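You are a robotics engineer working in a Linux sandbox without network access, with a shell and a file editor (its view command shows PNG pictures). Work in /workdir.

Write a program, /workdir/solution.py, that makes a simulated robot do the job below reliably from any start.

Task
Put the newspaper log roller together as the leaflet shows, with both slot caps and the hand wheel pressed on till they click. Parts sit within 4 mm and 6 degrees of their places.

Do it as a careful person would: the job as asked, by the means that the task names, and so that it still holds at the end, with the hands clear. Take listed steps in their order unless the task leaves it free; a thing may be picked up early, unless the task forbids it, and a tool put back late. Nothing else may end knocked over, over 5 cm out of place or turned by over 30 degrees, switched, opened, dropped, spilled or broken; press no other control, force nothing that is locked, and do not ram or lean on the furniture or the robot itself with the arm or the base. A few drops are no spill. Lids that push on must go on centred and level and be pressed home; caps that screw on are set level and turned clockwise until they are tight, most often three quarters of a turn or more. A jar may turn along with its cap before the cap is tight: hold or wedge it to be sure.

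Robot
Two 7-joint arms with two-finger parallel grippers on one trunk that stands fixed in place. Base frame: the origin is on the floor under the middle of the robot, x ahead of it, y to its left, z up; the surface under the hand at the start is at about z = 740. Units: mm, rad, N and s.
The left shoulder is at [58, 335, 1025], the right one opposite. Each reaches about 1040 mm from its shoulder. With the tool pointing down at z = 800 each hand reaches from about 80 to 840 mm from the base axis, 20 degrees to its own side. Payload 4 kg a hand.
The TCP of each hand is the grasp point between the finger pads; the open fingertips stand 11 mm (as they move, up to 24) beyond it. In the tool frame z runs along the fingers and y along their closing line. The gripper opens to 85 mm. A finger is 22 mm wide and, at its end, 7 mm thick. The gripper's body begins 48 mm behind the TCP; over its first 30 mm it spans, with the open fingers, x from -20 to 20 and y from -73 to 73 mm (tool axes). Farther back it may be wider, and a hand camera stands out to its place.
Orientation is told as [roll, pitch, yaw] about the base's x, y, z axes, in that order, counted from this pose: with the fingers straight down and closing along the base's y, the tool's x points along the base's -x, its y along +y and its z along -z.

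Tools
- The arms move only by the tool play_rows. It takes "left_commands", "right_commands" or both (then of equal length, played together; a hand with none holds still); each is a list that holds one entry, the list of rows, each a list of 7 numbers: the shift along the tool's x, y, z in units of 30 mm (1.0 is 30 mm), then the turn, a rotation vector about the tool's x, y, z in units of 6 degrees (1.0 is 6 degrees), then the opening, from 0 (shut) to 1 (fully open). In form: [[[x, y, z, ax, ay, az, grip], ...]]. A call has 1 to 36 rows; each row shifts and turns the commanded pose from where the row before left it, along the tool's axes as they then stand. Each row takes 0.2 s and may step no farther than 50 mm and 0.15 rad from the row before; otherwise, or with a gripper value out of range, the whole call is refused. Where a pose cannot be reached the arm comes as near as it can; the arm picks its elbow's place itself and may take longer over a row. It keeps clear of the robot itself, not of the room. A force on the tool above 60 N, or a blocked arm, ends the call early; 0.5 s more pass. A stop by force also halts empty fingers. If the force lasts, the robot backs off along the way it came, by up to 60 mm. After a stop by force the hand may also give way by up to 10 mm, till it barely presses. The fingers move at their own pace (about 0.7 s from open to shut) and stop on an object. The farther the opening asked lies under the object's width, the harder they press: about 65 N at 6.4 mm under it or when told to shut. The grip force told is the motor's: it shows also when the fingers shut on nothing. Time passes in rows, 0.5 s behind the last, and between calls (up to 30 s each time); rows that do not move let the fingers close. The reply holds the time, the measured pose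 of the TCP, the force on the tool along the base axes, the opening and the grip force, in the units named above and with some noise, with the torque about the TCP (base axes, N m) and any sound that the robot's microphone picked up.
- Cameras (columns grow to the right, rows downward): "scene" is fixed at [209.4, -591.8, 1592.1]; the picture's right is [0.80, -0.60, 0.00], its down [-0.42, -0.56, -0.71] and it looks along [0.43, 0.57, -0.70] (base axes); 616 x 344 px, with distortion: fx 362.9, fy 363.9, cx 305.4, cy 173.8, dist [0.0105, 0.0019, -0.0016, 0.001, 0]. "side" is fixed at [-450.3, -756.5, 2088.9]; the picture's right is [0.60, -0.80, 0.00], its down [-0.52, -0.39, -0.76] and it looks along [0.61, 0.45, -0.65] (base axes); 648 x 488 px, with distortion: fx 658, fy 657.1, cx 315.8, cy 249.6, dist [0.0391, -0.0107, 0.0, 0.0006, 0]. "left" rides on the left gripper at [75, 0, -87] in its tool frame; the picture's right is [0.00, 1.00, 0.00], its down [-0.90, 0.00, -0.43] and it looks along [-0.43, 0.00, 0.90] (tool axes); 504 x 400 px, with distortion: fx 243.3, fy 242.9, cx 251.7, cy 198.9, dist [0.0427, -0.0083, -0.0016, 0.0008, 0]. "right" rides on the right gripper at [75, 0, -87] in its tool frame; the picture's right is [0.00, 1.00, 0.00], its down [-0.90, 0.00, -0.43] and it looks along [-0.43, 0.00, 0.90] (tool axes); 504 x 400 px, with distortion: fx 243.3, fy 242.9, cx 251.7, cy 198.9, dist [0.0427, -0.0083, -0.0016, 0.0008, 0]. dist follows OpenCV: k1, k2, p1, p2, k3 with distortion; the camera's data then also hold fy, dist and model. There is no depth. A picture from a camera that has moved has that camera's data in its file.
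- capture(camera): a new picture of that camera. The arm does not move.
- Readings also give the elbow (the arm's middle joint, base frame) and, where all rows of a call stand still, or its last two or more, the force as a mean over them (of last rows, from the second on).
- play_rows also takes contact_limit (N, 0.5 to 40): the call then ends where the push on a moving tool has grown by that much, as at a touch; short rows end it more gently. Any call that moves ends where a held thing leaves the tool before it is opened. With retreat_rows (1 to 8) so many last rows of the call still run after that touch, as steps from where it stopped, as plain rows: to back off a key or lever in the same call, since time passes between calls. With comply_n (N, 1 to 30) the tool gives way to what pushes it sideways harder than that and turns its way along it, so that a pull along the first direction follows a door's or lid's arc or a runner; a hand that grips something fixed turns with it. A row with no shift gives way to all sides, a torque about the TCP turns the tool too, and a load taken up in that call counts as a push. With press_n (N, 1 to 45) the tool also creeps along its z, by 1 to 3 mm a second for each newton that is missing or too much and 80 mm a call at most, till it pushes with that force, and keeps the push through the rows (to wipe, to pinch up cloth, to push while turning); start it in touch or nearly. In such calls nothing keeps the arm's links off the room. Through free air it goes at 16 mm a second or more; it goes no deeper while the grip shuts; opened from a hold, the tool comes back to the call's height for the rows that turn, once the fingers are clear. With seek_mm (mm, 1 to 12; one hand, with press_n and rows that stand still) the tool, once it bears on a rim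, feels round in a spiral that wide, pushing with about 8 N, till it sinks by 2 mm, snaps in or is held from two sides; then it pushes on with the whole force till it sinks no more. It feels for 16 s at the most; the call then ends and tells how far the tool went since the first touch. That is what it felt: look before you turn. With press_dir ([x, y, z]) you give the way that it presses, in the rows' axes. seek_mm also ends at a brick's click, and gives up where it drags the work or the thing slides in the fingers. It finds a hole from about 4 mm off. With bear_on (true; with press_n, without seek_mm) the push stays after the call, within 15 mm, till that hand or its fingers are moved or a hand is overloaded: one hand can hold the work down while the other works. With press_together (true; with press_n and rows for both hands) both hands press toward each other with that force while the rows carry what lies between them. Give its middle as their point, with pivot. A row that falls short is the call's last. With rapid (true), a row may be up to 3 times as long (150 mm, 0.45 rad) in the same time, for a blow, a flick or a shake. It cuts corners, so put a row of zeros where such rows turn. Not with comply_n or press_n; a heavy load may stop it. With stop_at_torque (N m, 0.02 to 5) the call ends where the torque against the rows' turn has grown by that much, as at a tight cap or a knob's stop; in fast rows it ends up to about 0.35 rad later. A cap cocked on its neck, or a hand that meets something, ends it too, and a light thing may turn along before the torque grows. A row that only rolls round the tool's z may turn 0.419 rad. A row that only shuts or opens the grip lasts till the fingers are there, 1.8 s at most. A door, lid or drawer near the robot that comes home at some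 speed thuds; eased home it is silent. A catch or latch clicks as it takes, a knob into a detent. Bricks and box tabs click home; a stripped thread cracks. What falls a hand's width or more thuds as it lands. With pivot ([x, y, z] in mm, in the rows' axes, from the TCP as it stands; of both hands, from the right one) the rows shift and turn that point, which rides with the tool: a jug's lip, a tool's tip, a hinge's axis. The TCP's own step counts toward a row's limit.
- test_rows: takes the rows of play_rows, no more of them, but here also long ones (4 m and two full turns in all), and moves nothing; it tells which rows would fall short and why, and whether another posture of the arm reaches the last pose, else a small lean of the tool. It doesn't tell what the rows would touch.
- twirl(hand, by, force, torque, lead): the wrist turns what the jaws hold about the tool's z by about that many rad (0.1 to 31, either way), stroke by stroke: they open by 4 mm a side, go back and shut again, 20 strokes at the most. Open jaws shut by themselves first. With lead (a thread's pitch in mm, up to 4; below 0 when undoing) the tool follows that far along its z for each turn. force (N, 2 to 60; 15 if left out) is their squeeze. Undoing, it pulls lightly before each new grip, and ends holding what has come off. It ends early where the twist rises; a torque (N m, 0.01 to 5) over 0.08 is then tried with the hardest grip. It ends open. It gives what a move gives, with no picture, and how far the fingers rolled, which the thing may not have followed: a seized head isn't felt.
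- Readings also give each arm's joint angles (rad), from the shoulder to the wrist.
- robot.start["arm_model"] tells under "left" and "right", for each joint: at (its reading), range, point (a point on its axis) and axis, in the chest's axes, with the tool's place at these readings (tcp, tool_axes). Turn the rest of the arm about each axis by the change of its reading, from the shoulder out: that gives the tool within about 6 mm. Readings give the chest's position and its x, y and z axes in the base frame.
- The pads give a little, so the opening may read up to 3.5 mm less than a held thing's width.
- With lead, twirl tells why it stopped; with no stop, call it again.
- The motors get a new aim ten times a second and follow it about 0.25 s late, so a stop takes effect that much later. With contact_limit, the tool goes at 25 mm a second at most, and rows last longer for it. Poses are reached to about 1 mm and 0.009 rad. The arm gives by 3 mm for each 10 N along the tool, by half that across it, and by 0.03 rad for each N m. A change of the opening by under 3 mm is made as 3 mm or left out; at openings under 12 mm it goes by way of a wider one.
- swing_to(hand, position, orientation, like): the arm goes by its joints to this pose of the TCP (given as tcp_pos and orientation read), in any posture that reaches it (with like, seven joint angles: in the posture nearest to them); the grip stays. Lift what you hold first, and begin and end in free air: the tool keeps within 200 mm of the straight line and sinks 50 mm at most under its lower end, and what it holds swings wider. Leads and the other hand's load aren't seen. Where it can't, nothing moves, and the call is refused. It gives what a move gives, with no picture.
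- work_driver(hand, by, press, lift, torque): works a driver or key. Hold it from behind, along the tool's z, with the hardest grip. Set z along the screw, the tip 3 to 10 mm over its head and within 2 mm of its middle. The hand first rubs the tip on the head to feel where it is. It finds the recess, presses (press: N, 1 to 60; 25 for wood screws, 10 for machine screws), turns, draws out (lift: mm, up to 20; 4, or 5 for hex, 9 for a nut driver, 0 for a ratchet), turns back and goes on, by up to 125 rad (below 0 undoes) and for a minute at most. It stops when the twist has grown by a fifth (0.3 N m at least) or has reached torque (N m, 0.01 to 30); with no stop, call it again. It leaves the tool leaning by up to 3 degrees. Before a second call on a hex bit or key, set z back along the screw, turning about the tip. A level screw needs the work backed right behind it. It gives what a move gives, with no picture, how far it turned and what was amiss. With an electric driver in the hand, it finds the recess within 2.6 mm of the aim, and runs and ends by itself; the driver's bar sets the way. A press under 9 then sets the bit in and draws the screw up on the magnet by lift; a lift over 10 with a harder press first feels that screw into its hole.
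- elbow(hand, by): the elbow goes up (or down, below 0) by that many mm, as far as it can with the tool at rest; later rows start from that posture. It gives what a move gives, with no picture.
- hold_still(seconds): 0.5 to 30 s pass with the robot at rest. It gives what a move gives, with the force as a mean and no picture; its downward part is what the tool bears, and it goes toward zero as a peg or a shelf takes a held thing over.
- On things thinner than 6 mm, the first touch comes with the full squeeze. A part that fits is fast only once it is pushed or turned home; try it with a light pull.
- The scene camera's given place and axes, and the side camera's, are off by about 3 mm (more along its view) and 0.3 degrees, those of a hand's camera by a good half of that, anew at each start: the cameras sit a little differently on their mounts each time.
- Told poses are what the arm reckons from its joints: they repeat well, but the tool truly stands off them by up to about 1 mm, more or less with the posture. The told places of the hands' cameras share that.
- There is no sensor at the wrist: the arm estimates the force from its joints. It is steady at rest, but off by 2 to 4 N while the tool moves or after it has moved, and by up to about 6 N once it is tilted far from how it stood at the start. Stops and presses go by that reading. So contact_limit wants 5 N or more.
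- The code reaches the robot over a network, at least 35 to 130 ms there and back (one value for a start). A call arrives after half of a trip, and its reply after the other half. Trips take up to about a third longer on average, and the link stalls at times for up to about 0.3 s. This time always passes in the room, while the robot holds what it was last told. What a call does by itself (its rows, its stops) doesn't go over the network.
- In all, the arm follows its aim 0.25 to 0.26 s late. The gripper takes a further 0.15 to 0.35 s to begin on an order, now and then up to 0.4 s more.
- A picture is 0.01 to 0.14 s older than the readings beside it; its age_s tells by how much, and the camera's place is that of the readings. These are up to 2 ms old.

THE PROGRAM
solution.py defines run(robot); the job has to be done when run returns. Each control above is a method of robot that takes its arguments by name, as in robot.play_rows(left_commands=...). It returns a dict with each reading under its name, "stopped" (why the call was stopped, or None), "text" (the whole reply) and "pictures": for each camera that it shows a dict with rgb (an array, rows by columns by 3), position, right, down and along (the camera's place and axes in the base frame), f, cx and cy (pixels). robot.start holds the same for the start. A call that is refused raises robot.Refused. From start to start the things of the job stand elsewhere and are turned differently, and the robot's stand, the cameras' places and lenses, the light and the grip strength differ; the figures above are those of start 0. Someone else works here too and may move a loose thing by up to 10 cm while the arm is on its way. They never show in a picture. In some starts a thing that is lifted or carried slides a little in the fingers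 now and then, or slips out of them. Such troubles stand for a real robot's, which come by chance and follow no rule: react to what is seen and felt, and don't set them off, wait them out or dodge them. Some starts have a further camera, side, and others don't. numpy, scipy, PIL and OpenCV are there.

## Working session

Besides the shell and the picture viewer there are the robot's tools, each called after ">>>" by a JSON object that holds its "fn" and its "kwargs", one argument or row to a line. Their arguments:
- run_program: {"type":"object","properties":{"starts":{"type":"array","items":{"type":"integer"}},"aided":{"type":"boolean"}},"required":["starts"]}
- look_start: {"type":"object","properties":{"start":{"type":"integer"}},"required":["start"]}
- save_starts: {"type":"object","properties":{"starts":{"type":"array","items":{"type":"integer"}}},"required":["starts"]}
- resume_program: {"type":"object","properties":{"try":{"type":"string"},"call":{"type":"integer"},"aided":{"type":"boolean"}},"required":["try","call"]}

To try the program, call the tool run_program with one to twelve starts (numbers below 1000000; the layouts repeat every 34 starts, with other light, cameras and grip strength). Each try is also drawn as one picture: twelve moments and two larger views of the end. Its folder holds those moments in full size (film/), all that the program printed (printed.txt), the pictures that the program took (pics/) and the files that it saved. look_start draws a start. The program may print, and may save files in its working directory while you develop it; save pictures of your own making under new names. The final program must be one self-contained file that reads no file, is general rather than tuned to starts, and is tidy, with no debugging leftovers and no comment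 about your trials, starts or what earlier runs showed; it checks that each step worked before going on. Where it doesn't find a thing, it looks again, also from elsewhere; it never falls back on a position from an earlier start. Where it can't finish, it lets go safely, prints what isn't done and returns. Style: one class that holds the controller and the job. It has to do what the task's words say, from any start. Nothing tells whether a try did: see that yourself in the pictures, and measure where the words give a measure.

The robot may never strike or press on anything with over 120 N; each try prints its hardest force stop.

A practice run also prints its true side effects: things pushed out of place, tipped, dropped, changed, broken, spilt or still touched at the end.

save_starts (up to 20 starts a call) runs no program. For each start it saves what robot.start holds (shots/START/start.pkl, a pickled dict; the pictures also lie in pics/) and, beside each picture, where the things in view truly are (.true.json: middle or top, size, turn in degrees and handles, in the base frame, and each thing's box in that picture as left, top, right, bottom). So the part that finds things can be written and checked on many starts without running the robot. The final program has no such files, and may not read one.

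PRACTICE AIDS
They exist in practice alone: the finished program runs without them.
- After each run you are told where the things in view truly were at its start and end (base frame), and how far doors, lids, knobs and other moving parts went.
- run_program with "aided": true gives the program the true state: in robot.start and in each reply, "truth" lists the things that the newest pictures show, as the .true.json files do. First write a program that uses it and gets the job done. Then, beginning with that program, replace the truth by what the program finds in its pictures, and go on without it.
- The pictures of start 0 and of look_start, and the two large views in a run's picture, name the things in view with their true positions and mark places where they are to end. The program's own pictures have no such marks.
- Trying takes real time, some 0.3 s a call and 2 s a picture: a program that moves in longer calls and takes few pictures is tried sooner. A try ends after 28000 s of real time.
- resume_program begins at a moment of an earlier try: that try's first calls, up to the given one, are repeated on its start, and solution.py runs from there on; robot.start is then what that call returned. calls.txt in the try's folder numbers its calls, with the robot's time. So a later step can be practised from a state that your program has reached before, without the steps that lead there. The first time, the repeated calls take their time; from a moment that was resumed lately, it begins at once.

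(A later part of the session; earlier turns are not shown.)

View /workdir/view/a.png

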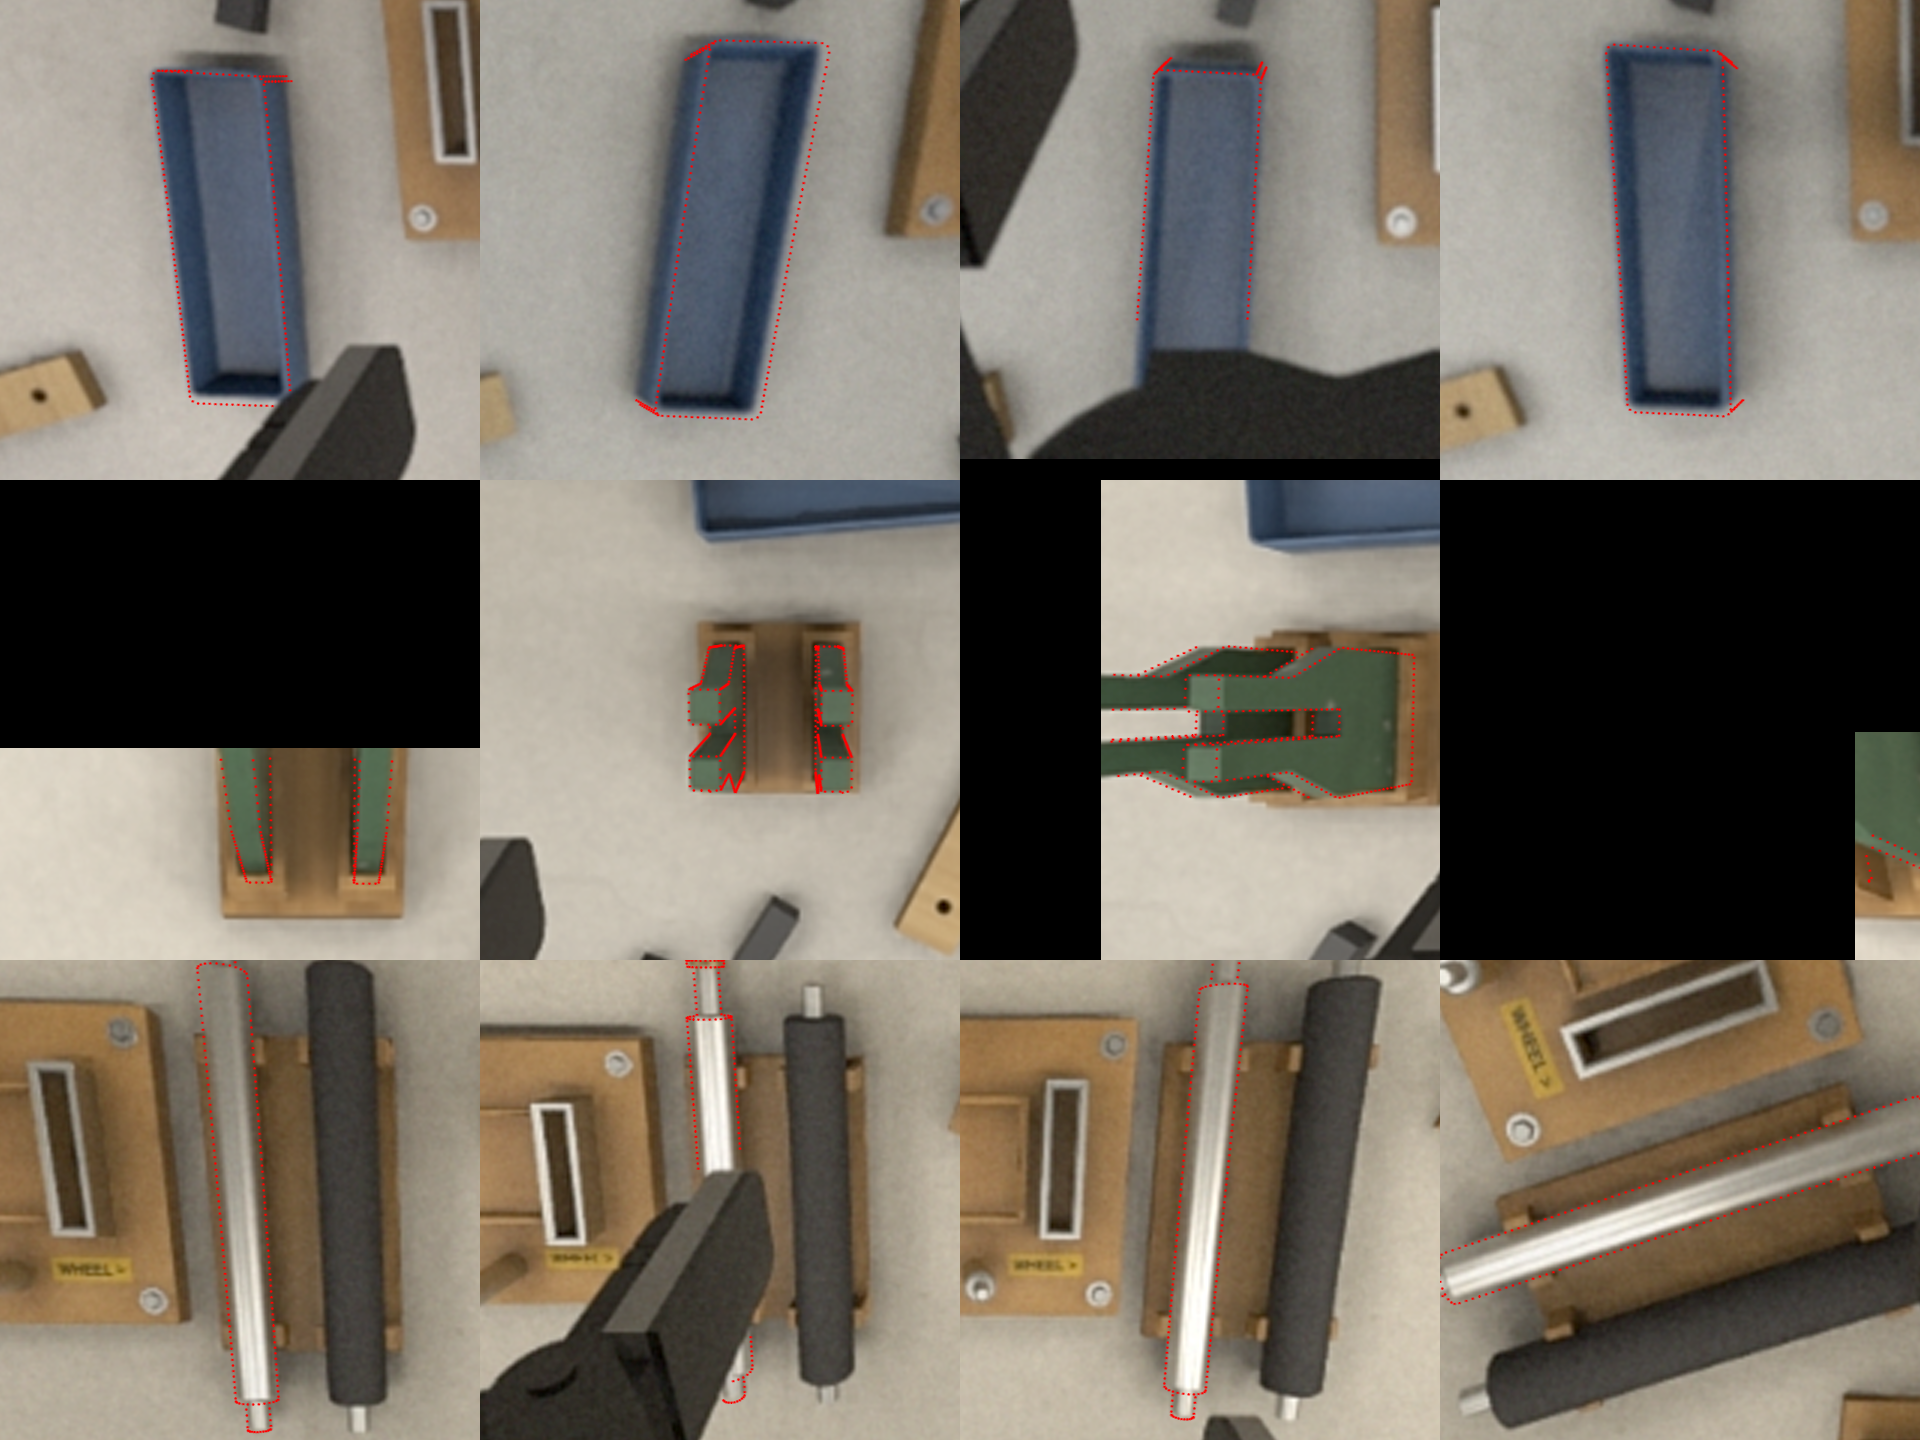

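```bash
cd /workdir && cat src/a_geo.py && cat src/b_parts.py
```

```text
"""Puts the newspaper log roller together as its leaflet shows.

Every thing is a few convex solids. The hand cameras find it by its colour and
outline and measure it by its edges. A grasp is chosen that suits both the
place where a part lies and the place where it belongs; over that place the
part is measured again in the fingers, and then it is lowered by feel.
Units are mm, rad and N; a pose is a 4 x 4 matrix in the robot's base frame.
"""
from functools import lru_cache
from itertools import product
from types import SimpleNamespace as Data

import cv2
import numpy as np
from numpy.linalg import inv, norm
from scipy.spatial import ConvexHull
from scipy.spatial.transform import Rotation

TABLE = 740.0
TABLE_AREA = ((250, 1000), (-720, 720))
UP = np.array([0.0, 0.0, 1.0])
HANDS = ('left', 'right')


# Poses and solids

def pose(shift=(0, 0, 0), turn=(0, 0, 0)):
    """The pose with this origin and this rotation vector."""
    T = np.eye(4)
    T[:3, :3] = cv2.Rodrigues(np.array(turn, float))[0]
    T[:3, 3] = shift
    return T


def turned(axis, degrees):
    return pose(turn=np.eye(3)[axis] * np.radians(degrees))


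def carry(T, points):
    return np.asarray(points, float) @ T[:3, :3].T + T[:3, 3]


def turn_of(T):
    return Rotation.from_matrix(T[:3, :3]).as_rotvec()


def apart(A, B):
    """The distance and the angle in degrees between two poses."""
    return norm(A[:3, 3] - B[:3, 3]), np.degrees(norm(turn_of(inv(A) @ B)))


def box(xs, ys, zs):
    return np.array(list(product(xs, ys, zs)), float)


def rod(axis, centre, radius, ends, sides=24):
    angles = np.arange(sides) * 2 * np.pi / sides
    radius /= np.sqrt(np.cos(np.pi / sides))
    ring = centre + radius * np.c_[np.cos(angles), np.sin(angles)]
    return np.vstack([np.insert(ring, axis, end, axis=1) for end in ends])


def rim(outer, inner, zs, y=0):
    """Four walls round a rectangle, given by its outer and inner half sizes."""
    return ([box((-outer[0], outer[0]), (y + s * inner[1], y + s * outer[1]), zs) for s in (1, -1)]
            + [box((s * inner[0], s * outer[0]), (y - inner[1], y + inner[1]), zs) for s in (1, -1)])


def faces(solid):
    planes = ConvexHull(solid).equations
    return planes[np.unique(planes.round(5), axis=0, return_index=True)[1]]


def edge_samples(solid, step):
    """Rows of: a point on an edge, the edge's direction, both faces' normals, a weight."""
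    hull = ConvexHull(solid)
    rows = []
    for face, neighbours in enumerate(hull.neighbors):
        for k, other in enumerate(neighbours):
            first, second = hull.equations[face, :3], hull.equations[other, :3]
            if other > face and first @ second < 0.99999:
                a, b = solid[np.delete(hull.simplices[face], k)]
                length = norm(b - a)
                count = max(1, int(length / step))
                rows += [[*(a + (i + 0.5) / count * (b - a)), *((b - a) / length), *first, *second,
                          min(1, length / step)] for i in range(count)]
    return np.array(rows)


def shape(body, trim=(), holes=(), step=3.0):
    """A model from the solids that have the thing's colour, its other solids and its holes."""
    solids = [*body, *trim]
    planes = [faces(solid) for solid in solids]
    rows = [edge_samples(hole, step) for hole in holes]
    for solid, own in zip(solids, planes):
        edges = edge_samples(solid, step)
        for other in planes:
            if other is not own:
                edges = edges[(edges[:, :3] @ other[:, :3].T + other[:, 3]).max(1) > 0.01]
        rows.append(edges)
    rows = np.vstack(rows)
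    corners = np.vstack(body)
    low, high = corners.min(0), corners.max(0)
    inside = np.random.default_rng(0).uniform(low, high, (6000, 3))
    inside = inside[gap(stack(planes[:len(body)]), inside) < -0.5][:150]
    return Data(body=body, solids=solids, planes=planes, walls=stack(planes), core=inside,
                points=rows[:, :3], along=rows[:, 3:6], normals=(rows[:, 6:9], rows[:, 9:12]),
                weight=rows[:, 12], smooth=(rows[:, 6:9] * rows[:, 9:12]).sum(1) > 0.85,
                centre=(low + high) / 2, radius=norm(np.vstack(solids) - (low + high) / 2, axis=1).max())


def stack(planes):
    """The face planes of several convex solids, made ready for gap() and hidden()."""
    return Data(planes=np.vstack(planes), starts=np.cumsum([0] + [len(p) for p in planes[:-1]]))


def walls_of(things):
    """The faces of these things and of the table."""
    planes = [np.array([[0, 0, 1, -TABLE]])]
    for thing in things:
        back = inv(thing.T)
        planes += [p @ back for p in thing.shape.planes]
    return stack(planes)


def gap(walls, points):
    """How far each point is at least from the solids; below zero inside one."""
    heights = points @ walls.planes[:, :3].T + walls.planes[:, 3]
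    return np.maximum.reduceat(heights, walls.starts, axis=1).min(1)


def hidden(walls, points, eye, grow):
    """Which points the solids, grown by so much, hide from the eye."""
    near = points @ walls.planes[:, :3].T + walls.planes[:, 3] - grow
    far = walls.planes[:, :3] @ eye + walls.planes[:, 3] - grow
    crossing = near / np.where(near == far, 1, near - far)
    enters = np.where(near > 0, np.where(far > 0, 2, crossing), 0)
    leaves = np.where((near <= 0) & (far > 0), crossing, 1)
    return (np.maximum.reduceat(enters, walls.starts, axis=1)
            < np.minimum.reduceat(leaves, walls.starts, axis=1)).any(1)


# The things of the job, each in the axes that it has on the finished machine:
# x away from the robot, y along the shafts to the left, z up.

def cheek_solids():
    solids = [box((-35, 35), (-6, 6), (-60, -4))]
    for s in (1, -1):
        solids.append(np.vstack([box((s * 6.3, s * 35), (-6, 6), (-4,)), box((s * 6.3, s * 20), (-6, 6), (25,))]))
        solids.append(box((s * 6.3, s * 20), (-6, 6), (25, 60)))
    return solids


def base_shape():
    trim = rim((32.4, 95.6), (29, 91.3), (16, 21))
    for s in (1, -1):
        trim += rim((39.3, 10.3), (35.5, 6.5), (16, 36), s * 112)
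        trim += [rod(2, (-60, s * 70), 8, (16, 60)), rod(2, (-60, s * 70), 4, (60, 76))]
        trim += [rod(2, (x, s * 138.2), 7, (16, 17), 16) for x in (-72, 57.3)]
    return shape([box((-84.9, 69.7), (-149.9, 149.9), (0, 16))], trim, step=4)


def leaflet_shape():
    """The leaflet's stand, known by the two large pictures at the foot of its sheet."""
    sheet = pose((-96.5, 0, 0)) @ turned(1, -63)
    pictures = ([(16, -32), (16, -163), (86, -163), (86, -32)],
                [(48, 151), (16, 79), (39, 51), (71, 69), (95, 125)])
    body = [carry(sheet, [(*corner, z) for corner in outline for z in (0, -1.5)]) for outline in pictures]
    stand = np.vstack([box((-95.5, 96.5), (-210, 210), (0,)), box((39,), (-210, 210), (264,))])
    return shape(body, [stand], step=8)


def lie(height, turn=np.eye(4), rest=None):
    """A way to lie: the height of the thing's middle, its attitude, and the rest under it."""
    return Data(T=pose((0, 0, height)) @ turn, rest=rest and shape(rest, step=20))


def grip(axis, width, points, bites):
    """A way to hold: the closing axis, where the pads meet it, and how far the tips go past."""
    return Data(axis=axis, width=width, points=points, bites=bites)


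def shaft_rest(top):
    return [box((-22, 28), (-80, 80), (0, 8))] + [box((-21, 21), (s * 66, s * 80), (8, top)) for s in (1, -1)]


SAME = np.eye(4)
HALF_TURN = [SAME, turned(2, 180)]
ROUND = [turned(1, 15 * k) for k in range(24)]
ON_SIDE, ON_FACE, ON_BACK, UPSIDE_DOWN = turned(1, 90), turned(0, -90), turned(0, 90), turned(1, 180)

BASE = Data(name='base', colour='wood', shape=base_shape(), lies=[lie(0)], twins=[SAME])
LEAFLET = Data(name='leaflet', colour='print', shape=leaflet_shape(), lies=[lie(0)], twins=[SAME])
TROUGH = Data(
    name='water trough', colour='blue', twins=HALF_TURN,
    shape=shape([np.vstack([box((-27.5, 27.5), (-88, 88), (-14, 14)), box((-25, 25), (-90.5, 90.5), (-14, 14))])]),
    lies=[lie(14), lie(14, UPSIDE_DOWN), lie(27.5, ON_SIDE)],
    grips=[grip(0, 55, [(0, y, 5) for y in (0, -30, 30)], (10, 5))])
CHEEK = Data(
    name='side cheek', colour='green', twins=HALF_TURN, shape=shape(cheek_solids()),
    lies=[lie(68, rest=[box((-45, 45), (-22, 22), (0, 8)), box((-42, 42), (-13, 13), (8, 26))]),
          lie(60), lie(6, ON_BACK), lie(35, ON_SIDE)],
    grips=[grip(1, 12, [(0, 0, 45)], (14, 7))])
SPINDLE = Data(
    name='winding spindle', colour='steel', twins=ROUND,
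    shape=shape([rod(1, (0, 0), 11, (-104.4, 104.4)), rod(1, (0, 0), 6, (104.4, 121)),
                 rod(1, (0, 0), 6, (-148.5, -104.4))], [rod(1, (0, 0), 9, (-134.7, -131.4))]),
    lies=[lie(19, rest=shaft_rest(19)), lie(11)],
    grips=[grip(0, 22, [(0, y, 0) for y in (0, -15, 15)], (7,))])
ROLLER = Data(
    name='pressure roller', colour='dark', twins=[a @ b for a in HALF_TURN for b in ROUND],
    shape=shape([rod(1, (0, 0), 16, (-104.4, 104.4))], [rod(1, (0, 0), 6, (s * 104.4, s * 121.8)) for s in (1, -1)]),
    lies=[lie(24, rest=shaft_rest(24)), lie(16)],
    grips=[grip(0, 32, [(0, y, 0) for y in (0, -15, 15)], (8,))])
CAP = Data(
    name='slot cap', colour='dark', twins=HALF_TURN, shape=shape([box((-23.5, 23.5), (-9.5, 9.5), (-8, 8))], step=2),
    lies=[lie(8), lie(9.5, ON_BACK), lie(23.5, ON_SIDE)],
    grips=[grip(1, 19, [(0, 0, 2)], (7, 3)), grip(0, 47, [(0, 0, 2)], (7, 3))])
BOARD = Data(
    name='feed board', colour='wood', twins=[a @ b for a in HALF_TURN for b in (SAME, UPSIDE_DOWN)],
    shape=shape([box((-18, 18), (-95, 95), (-6, 6))], holes=[rod(2, (0, s * 70), 4.3, (-6.1, 6.1)) for s in (1, -1)]),
    lies=[lie(6), lie(18, ON_SIDE)],
    grips=[grip(0, 36, [(0, y, 2) for y in (0, -30, 30)], (4, 1))])
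WHEEL = Data(
    name='hand wheel', colour='yellow', twins=ROUND,
    shape=shape([rod(1, (0, 0), 26, (-16, 1), 32), rod(1, (0, 0), 12, (1, 16))], holes=[rod(1, (0, 0), 7.5, (8, 16.1))]),
    lies=[lie(32, rest=[box((-35, 35), (-42, 28), (0, 8)), box((-25, 25), (-24, 8), (8, 18))]),
          lie(16, ON_BACK), lie(16, ON_FACE), lie(26)],
    grips=[grip(0, 52, [(0, -7.5, 0)], (10, 6))])


def thing_at(kind, T):
    return Data(kind=kind, shape=kind.shape, T=T)


# The gripper, in the tool's axes

CAMERA = np.array([75.0, 0.0, -87.0])


def tip_reach(opening):
    """How far the fingertips stand beyond the TCP."""
    return 11 + 53.9 * (np.sqrt(1 - ((opening / 2 - 5.1) / 57) ** 2) - 0.755)


@lru_cache(None)
def gripper_shape(opening):
    """What the gripper hides from its own camera."""
    tip, half = tip_reach(opening), opening / 2
    solids = [np.vstack([box((-20, 20), (-20, 20), (-53,)), box((-38, 38), (-34, 34), (-70, -160))])]
    for s in (1, -1):
        def slab(x, ys, zs):
            return box((-x, x), s * np.array(ys), zs)
        solids += [slab(11, (half, half + 6.5), (tip - 37.5, tip)),
                   np.vstack([slab(7, (half + 6, half + 11), (tip - 7,)), slab(13, (half + 2, half + 13), (tip - 40, tip - 50))]),
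                   np.vstack([slab(13, (half + 2, half + 13), (tip - 50,)), slab(20, (5, 22), (-80,))]),
                   np.vstack([slab(13, (half + 10, half + 31), (tip - 44, tip - 52)),
                              slab(13, (25, 60 + opening / 7), (-62 - opening / 5, -90))])]
    return Data(solids=solids, planes=[faces(solid) for solid in solids])


def pad_shape(opening):
    """The outline of the two finger pads, by which a hand camera is calibrated."""
    tip, sides = tip_reach(opening) + 1, np.array([0.1, 6.6]) + opening / 2
    pads = shape([np.vstack([box((-11, 11), s * sides, (tip - 35, tip - 3.5)), box((-7.5, 7.5), s * sides, (tip,))])
                  for s in (1, -1)], step=1.5)
    pads.smooth[:] = True
    pads.weight *= pads.points[:, 2] > tip - 34
    return pads
```

```bash
cd /workdir && cat src/c_vision.py
```

```text
# Seeing

LIKELY, SURE = 0.3, 0.45


def colours_of(image):
    """The picture scaled to the table's white, and a mask for each colour of the things."""
    logs = np.log(image + 5)
    tint = logs[..., :2] - logs[..., 1:]
    light = image.mean(2)
    plain = (light > 0.7 * np.percentile(light, 90)) & (np.abs(tint[..., 0] - np.median(tint[light > np.percentile(light, 85)][:, 0])) < 0.05)
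    image = image / np.median(image[plain], axis=0)
    logs = np.log(image + 0.02)
    red, yellow, light = logs[..., 0] - logs[..., 1], logs[..., 1] - logs[..., 2], image.mean(2)
    grey = (np.abs(red) < 0.09) & (np.abs(yellow) < 0.16)
    around = cv2.medianBlur(np.clip(150 * light, 0, 255).astype(np.uint8), 61) / 150
    return image * 200, dict(
        blue=(yellow < -0.14) & (red < -0.06),
        green=(red < -0.09) & (yellow > 0.08),
        yellow=(yellow > 0.68) & (red > 0.05),
        wood=(red > 0.09) & (yellow > 0.2) & (yellow < 0.7),
        dark=(light < 0.5) & (np.abs(red) < 0.13) & (np.abs(yellow) < 0.2),
        steel=grey & (light > 0.33) & (np.abs(light - np.maximum(around, 0.8)) > 0.1),
        print=light < 0.6,
        white=grey & (light > 0.8))


def view_of(picture, hand, tool, opening, mount):
    """A hand camera's picture with all that is needed to measure in it."""
    T = np.eye(4)
    T[:3] = np.column_stack([picture[key] for key in ('right', 'down', 'along', 'position')])
    T[:3, :3] = Rotation.from_matrix(T[:3, :3]).as_matrix()
    image, colours = colours_of(cv2.GaussianBlur(picture['rgb'].astype(np.float32), (0, 0), 0.7))
    return Data(T=T @ mount, image=image, colours=colours, size=np.array(image.shape[1::-1]),
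                focus=np.array([picture['f'], picture.get('fy', picture['f'])]),
                centre=np.array([picture['cx'], picture['cy']]), lens=picture.get('dist', np.zeros(5)),
                hand=hand, opening=opening, gripper=Data(shape=gripper_shape(round(opening)), T=tool))


def project(view, points):
    local = (points - view.T[:3, 3]) @ view.T[:3, :3]
    x, y = np.clip(local[:, :2] / np.maximum(local[:, 2:], 1e-3), -1.6, 1.6).T
    k1, k2, p1, p2, k3 = view.lens
    r2 = x * x + y * y
    scale = 1 + r2 * (k1 + r2 * (k2 + r2 * k3))
    return np.c_[x * scale + 2 * p1 * x * y + p2 * (r2 + 2 * x * x),
                 y * scale + 2 * p2 * x * y + p1 * (r2 + 2 * y * y)] * view.focus + view.centre


def on_level(view, pixel, z):
    """Where the ray of this pixel meets the level z."""
    bent = (np.asarray(pixel) - view.centre) / view.focus
    ray = view.T[:3, :3] @ [*bent / (1 + view.lens[0] * bent @ bent), 1]
    return view.T[:3, 3] + ray * (z - view.T[2, 3]) / min(ray[2], -0.05)


def in_sight(view, points, others):
    """The indices of the points that lie in the picture, with none of these things before them."""
    pixels = project(view, points)
    index = np.flatnonzero(((pixels > 3) & (pixels < view.size - 4)).all(1))
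    if not len(index):
        return index
    eye, middle = view.T[:3, 3], points[index].mean(0)
    spread, way = norm(points[index] - middle, axis=1).max(), middle - eye
    near = [view.gripper] if view.gripper else []
    for thing in others:
        offset = carry(thing.T, thing.shape.centre) - eye
        if norm(offset - way * np.clip(offset @ way / (way @ way), 0, 1)) < spread + thing.shape.radius:
            near.append(thing)
    return index[~hidden(walls_of(near), points[index], eye, 0.8)]


def edges_in_sight(view, thing, others, outline_only=False):
    """The edge samples that the camera should see: points, directions and weights."""
    model = thing.shape
    eye = carry(inv(thing.T), view.T[:3, 3])
    first, second = (((eye - model.points) * normal).sum(1) > 0 for normal in model.normals)
    index = np.flatnonzero(np.where(model.smooth | outline_only, first ^ second, first | second))
    index = index[in_sight(view, carry(thing.T, model.points[index]), [t for t in others if t is not thing])]
    index = index[~hidden(model.walls, model.points[index], eye, -0.02)]
    return carry(thing.T, model.points[index]), model.along[index] @ thing.T[:3, :3].T, model.weight[index]


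def find_edges(view, points, along, reach):
    """For each edge sample: its pixel and normal, the offset to the nearest clear edge, and its strength."""
    pixels = project(view, points)
    tangent = project(view, points + 0.2 * along) - pixels
    tangent /= norm(tangent, axis=1, keepdims=True) + 1e-9
    normal = tangent[:, ::-1] * [1, -1]
    steps = np.arange(-reach - 1, reach + 1.01, 0.5)
    line = pixels[:, None] + steps[:, None] * normal[:, None]
    profile = sum(cv2.remap(view.image, (line + side * tangent[:, None]).astype(np.float32), None, cv2.INTER_LINEAR,
                            borderMode=cv2.BORDER_REPLICATE) for side in (-1.2, 0, 1.2)) / 3
    slope, steps = norm(profile[:, 2:] - profile[:, :-2], axis=2), steps[1:-1]
    peaks = (slope[:, 1:-1] >= slope[:, :-2]) & (slope[:, 1:-1] > slope[:, 2:])
    merit = peaks * np.minimum(slope[:, 1:-1], 25) * np.exp(-0.5 * (steps[1:-1] / (0.6 * reach)) ** 2)
    best, rows = merit.argmax(1) + 1, np.arange(len(points))
    before, top, after = (slope[rows, best + k] for k in (-1, 0, 1))
    offset = steps[best] + 0.25 * (before - after) / np.minimum(before - 2 * top + after, -1e-6)
    found = merit.max(1) > 0
    return pixels, normal, offset * found, top * found


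def freedom(members, frame, mm, degrees):
    """Lets these things or views move together, by about so much along and round a frame's axes.

    Without a frame each moves in its own axes.
    """
    return Data(members=[(m, SAME if frame is None else inv(m.T) @ frame) for m in members],
                sigma=np.r_[np.broadcast_to(mm, 3), np.radians(np.broadcast_to(degrees, 3))] + 1e-6)


def lying(thing, height=0.0, tilt=0.0):
    """The freedom of a thing that lies on something level."""
    return freedom([thing], pose(thing.T[:3, 3]), (20, 20, height), (tilt, tilt, 15))


def fit(pairs, freedoms, others, reaches=(4, 3, 2, 2, 1.5)):
    """Moves things and views till each pair of a view and a thing agrees in its edges."""
    sigma = np.concatenate([f.sigma for f in freedoms])
    moved = np.zeros(len(sigma))
    for reach in reaches:
        matrix, vector = np.diag(1 / sigma ** 2), -moved / sigma ** 2
        for view, thing in pairs:
            points, along, weight = edges_in_sight(view, thing, others)
            if len(points) < 3:
                continue
            pixels, normal, offset, strength = find_edges(view, points, along, reach)
            weight = weight * np.clip((strength - 2.5) / 10, 0, 1) / (1 + (offset / (0.3 * reach)) ** 2) ** 2
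            slope = np.column_stack([((project(view, points + step) - pixels) * normal).sum(1) / 0.01
                                     for step in 0.01 * np.eye(3)])
            rows = np.zeros((len(points), len(sigma)))
            for k, free in enumerate(freedoms):
                for member, local in free.members:
                    if member is thing or member is view:
                        frame = member.T @ local
                        effect = np.c_[slope @ frame[:3, :3], np.cross(points - frame[:3, 3], slope) @ frame[:3, :3]]
                        rows[:, 6 * k:6 * k + 6] += effect if member is thing else -effect
            matrix += rows.T @ (rows * weight[:, None])
            vector += rows.T @ (weight * offset)
        step = np.linalg.solve(matrix, vector)
        moved += step
        for free, change in zip(freedoms, step.reshape(-1, 6)):
            for member, local in free.members:
                member.T = member.T @ local @ pose(change[:3], change[3:]) @ inv(local)
    return moved.reshape(-1, 6)


def evidence(thing, views, others):
    """How much of the thing these views show, and the shares of its colour and outline found there."""
    others = [t for t in others if t is not thing]
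    core = carry(thing.T, thing.shape.core)
    seen = coloured = outline = found = 0
    for view in views:
        index = in_sight(view, core, others)
        if len(index) < 5:
            continue
        columns, rows = project(view, core[index]).round().astype(int).T
        seen += len(index)
        coloured += view.colours[thing.kind.colour][rows, columns].sum()
        points, along, weight = edges_in_sight(view, thing, others, outline_only=True)
        if len(points):
            _, _, offset, strength = find_edges(view, points, along, 2)
            outline += weight.sum()
            found += (weight * np.clip((strength - 2.5) / 4, 0, 1) * np.clip(2 - np.abs(offset) / 0.75, 0, 1)).sum()
    colour, edges = coloured / max(seen, 1), found / max(outline, 1)
    return Data(seen=seen / len(core), colour=colour, edges=edges, score=colour * edges)


def silhouette(view, solids, T, origin=(0, 0), size=None):
    canvas = np.zeros(tuple(view.size if size is None else size)[::-1], np.uint8)
    for solid in solids:
        corners = ((project(view, carry(T, solid)) - origin) * 16).astype(np.int32)
        cv2.fillConvexPoly(canvas, cv2.convexHull(corners), 1, cv2.LINE_8, 4)
    return canvas


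def colour_map(view, colour, others):
    """+1 where the picture has this colour, -1 where not, and 0 where a known thing is."""
    known = silhouette(view, view.gripper.shape.solids, view.gripper.T)
    for thing in others:
        known |= silhouette(view, thing.shape.solids, thing.T)
    return (2 * view.colours[colour].astype(np.float32) - 1) * (cv2.dilate(known, np.ones((5, 5))) == 0)


def template(view, model, T):
    """Weights that add up to 1 on a colour map that shows the model alone, and their top left pixel."""
    pixels = project(view, carry(T, np.vstack(model.body)))
    origin = np.floor(pixels.min(0)).astype(int) - 5
    inside = silhouette(view, model.body, T, origin, np.ceil(pixels.max(0)).astype(int) + 6 - origin)
    border = cv2.dilate(inside, np.ones((9, 9), np.uint8)) - inside
    return (0.65 * inside / max(inside.sum(), 1) - 0.35 * border / max(border.sum(), 1)).astype(np.float32), origin


def guesses(kind, view, others):
    """Rough poses in which a thing of this kind would explain a patch of its colour."""
    signs = colour_map(view, kind.colour, others)
    white = cv2.findNonZero(cv2.erode(view.colours['white'].astype(np.uint8), np.ones((7, 7))))
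    if white is not None:
        signs = np.minimum(signs, cv2.fillConvexPoly(np.zeros_like(signs), cv2.convexHull(white), 1))
    patches = cv2.morphologyEx((signs > 0).astype(np.uint8), cv2.MORPH_OPEN, np.ones((3, 3)))
    _, _, stats, middles = cv2.connectedComponentsWithStats(cv2.dilate(patches, np.ones((3, 3))))
    margin = 400
    signs = np.pad(signs, margin)
    extent = np.ptp(np.vstack(kind.shape.body), axis=0)
    step = np.clip(30 * np.sort(extent)[1] / extent.max(), 4, 12)
    both_ways = any(apart(twin, HALF_TURN[1])[1] < 1 for twin in kind.twins)
    result = []
    for (left, top, width, height, area), middle in zip(stats[1:], middles[1:]):
        for way in kind.lies:
            spot = on_level(view, middle, TABLE + carry(way.T, kind.shape.centre)[2])
            if not all(low < c < high for c, (low, high) in zip(spot, TABLE_AREA)):
                continue
            for yaw in np.arange(0, 180 if both_ways and way.T[2, 2] else 360, step):
                T = turned(2, yaw) @ way.T
                T[:3, 3] = spot - T[:3, :3] @ kind.shape.centre
                weights, origin = template(view, kind.shape, T)
                if area < 0.15 * (weights > 0).sum() or max(weights.shape) > margin:
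                    break
                slack = np.minimum(np.abs([width, height] - np.array(weights.shape[::-1])) // 2 + 12, 100)
                x, y = np.maximum(origin - slack + margin, 0)
                window = signs[y:y + weights.shape[0] + 2 * slack[1], x:x + weights.shape[1] + 2 * slack[0]]
                _, score, _, at = cv2.minMaxLoc(cv2.matchTemplate(window, weights, cv2.TM_CCORR))
                if score > 0.3:
                    pixel = project(view, spot[None])[0] + np.add(at, (x, y)) - margin - origin
                    T[:3, 3] += on_level(view, pixel, spot[2]) - spot
                    result.append(Data(kind=kind, shape=kind.shape, T=T, way=way, score=score))
    return result


def mismatch(kind, A, B):
    """The distance and the least angle between two poses of a thing, counting its look-alike attitudes."""
    relative = A[:3, :3].T @ B[:3, :3]
    best = max(np.trace(relative @ twin[:3, :3]) for twin in kind.twins)
    return norm(A[:3, 3] - B[:3, 3]), np.degrees(np.arccos(np.clip((best - 1) / 2, -1, 1)))


def best_of(rough, views, others, tries=12):
    """Fits the most likely of these rough poses and returns the one with the best evidence, or None."""
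    tried, best = [], None
    for guess in sorted(rough, key=lambda g: -g.score):
        kind = guess.kind
        if any(way is guess.way and np.less(mismatch(kind, T, guess.T), (7, 10)).all() for way, T in tried):
            continue
        tried.append((guess.way, guess.T))
        fit([(view, guess) for view in views], [lying(guess)], others, (6, 4, 3, 2, 1.5))
        guess.proof = proof = evidence(guess, views, others)
        guess.score = proof.score * proof.seen / (proof.seen + 0.2) * (1 if guess.way is kind.lies[0] else 0.85)
        if best is None or guess.score > best.score:
            best = guess
        if len(tried) == tries or best.score > 0.78:
            break
    return best


def find(kind, views, others, hints=()):
    """A thing of this kind that these views show besides the known ones, or None."""
    best = best_of(hints, views, others)
    if best is None or best.score < SURE:
        best = best_of([g for view in views for g in guesses(kind, view, others)], views, others)
    return best if best is not None and best.score > LIKELY else None


def calibrate(views, base):
    """Corrects these views for how each hand's camera sits on its mount, and returns the corrections."""
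    own = {hand: [view for view in views if view.hand == hand] for hand in HANDS}
    bare = {hand: [Data(**{**vars(view), 'gripper': None}) for view in own[hand]] for hand in HANDS}
    told = {hand: bare[hand][0].T for hand in HANDS}
    pairs = [(view, base) for view in views]
    pads = [(copy, Data(shape=pad_shape(view.opening), T=view.gripper.T))
            for hand in HANDS for view, copy in zip(own[hand], bare[hand])]
    for stage, reaches in ((pairs, (5, 4, 3, 2)), (pairs + pads, (6, 5, 4, 3, 2, 2, 1.5))):
        freedoms = [freedom(own[hand] + bare[hand], None, (1, 1, 2), 0.17) for hand in HANDS]
        freedoms += [lying(base)] + [freedom([view], None, 0.4, 0.03) for view in views]
        fit(stage, freedoms, [], reaches)
    return {hand: inv(told[hand]) @ bare[hand][0].T for hand in HANDS}
```

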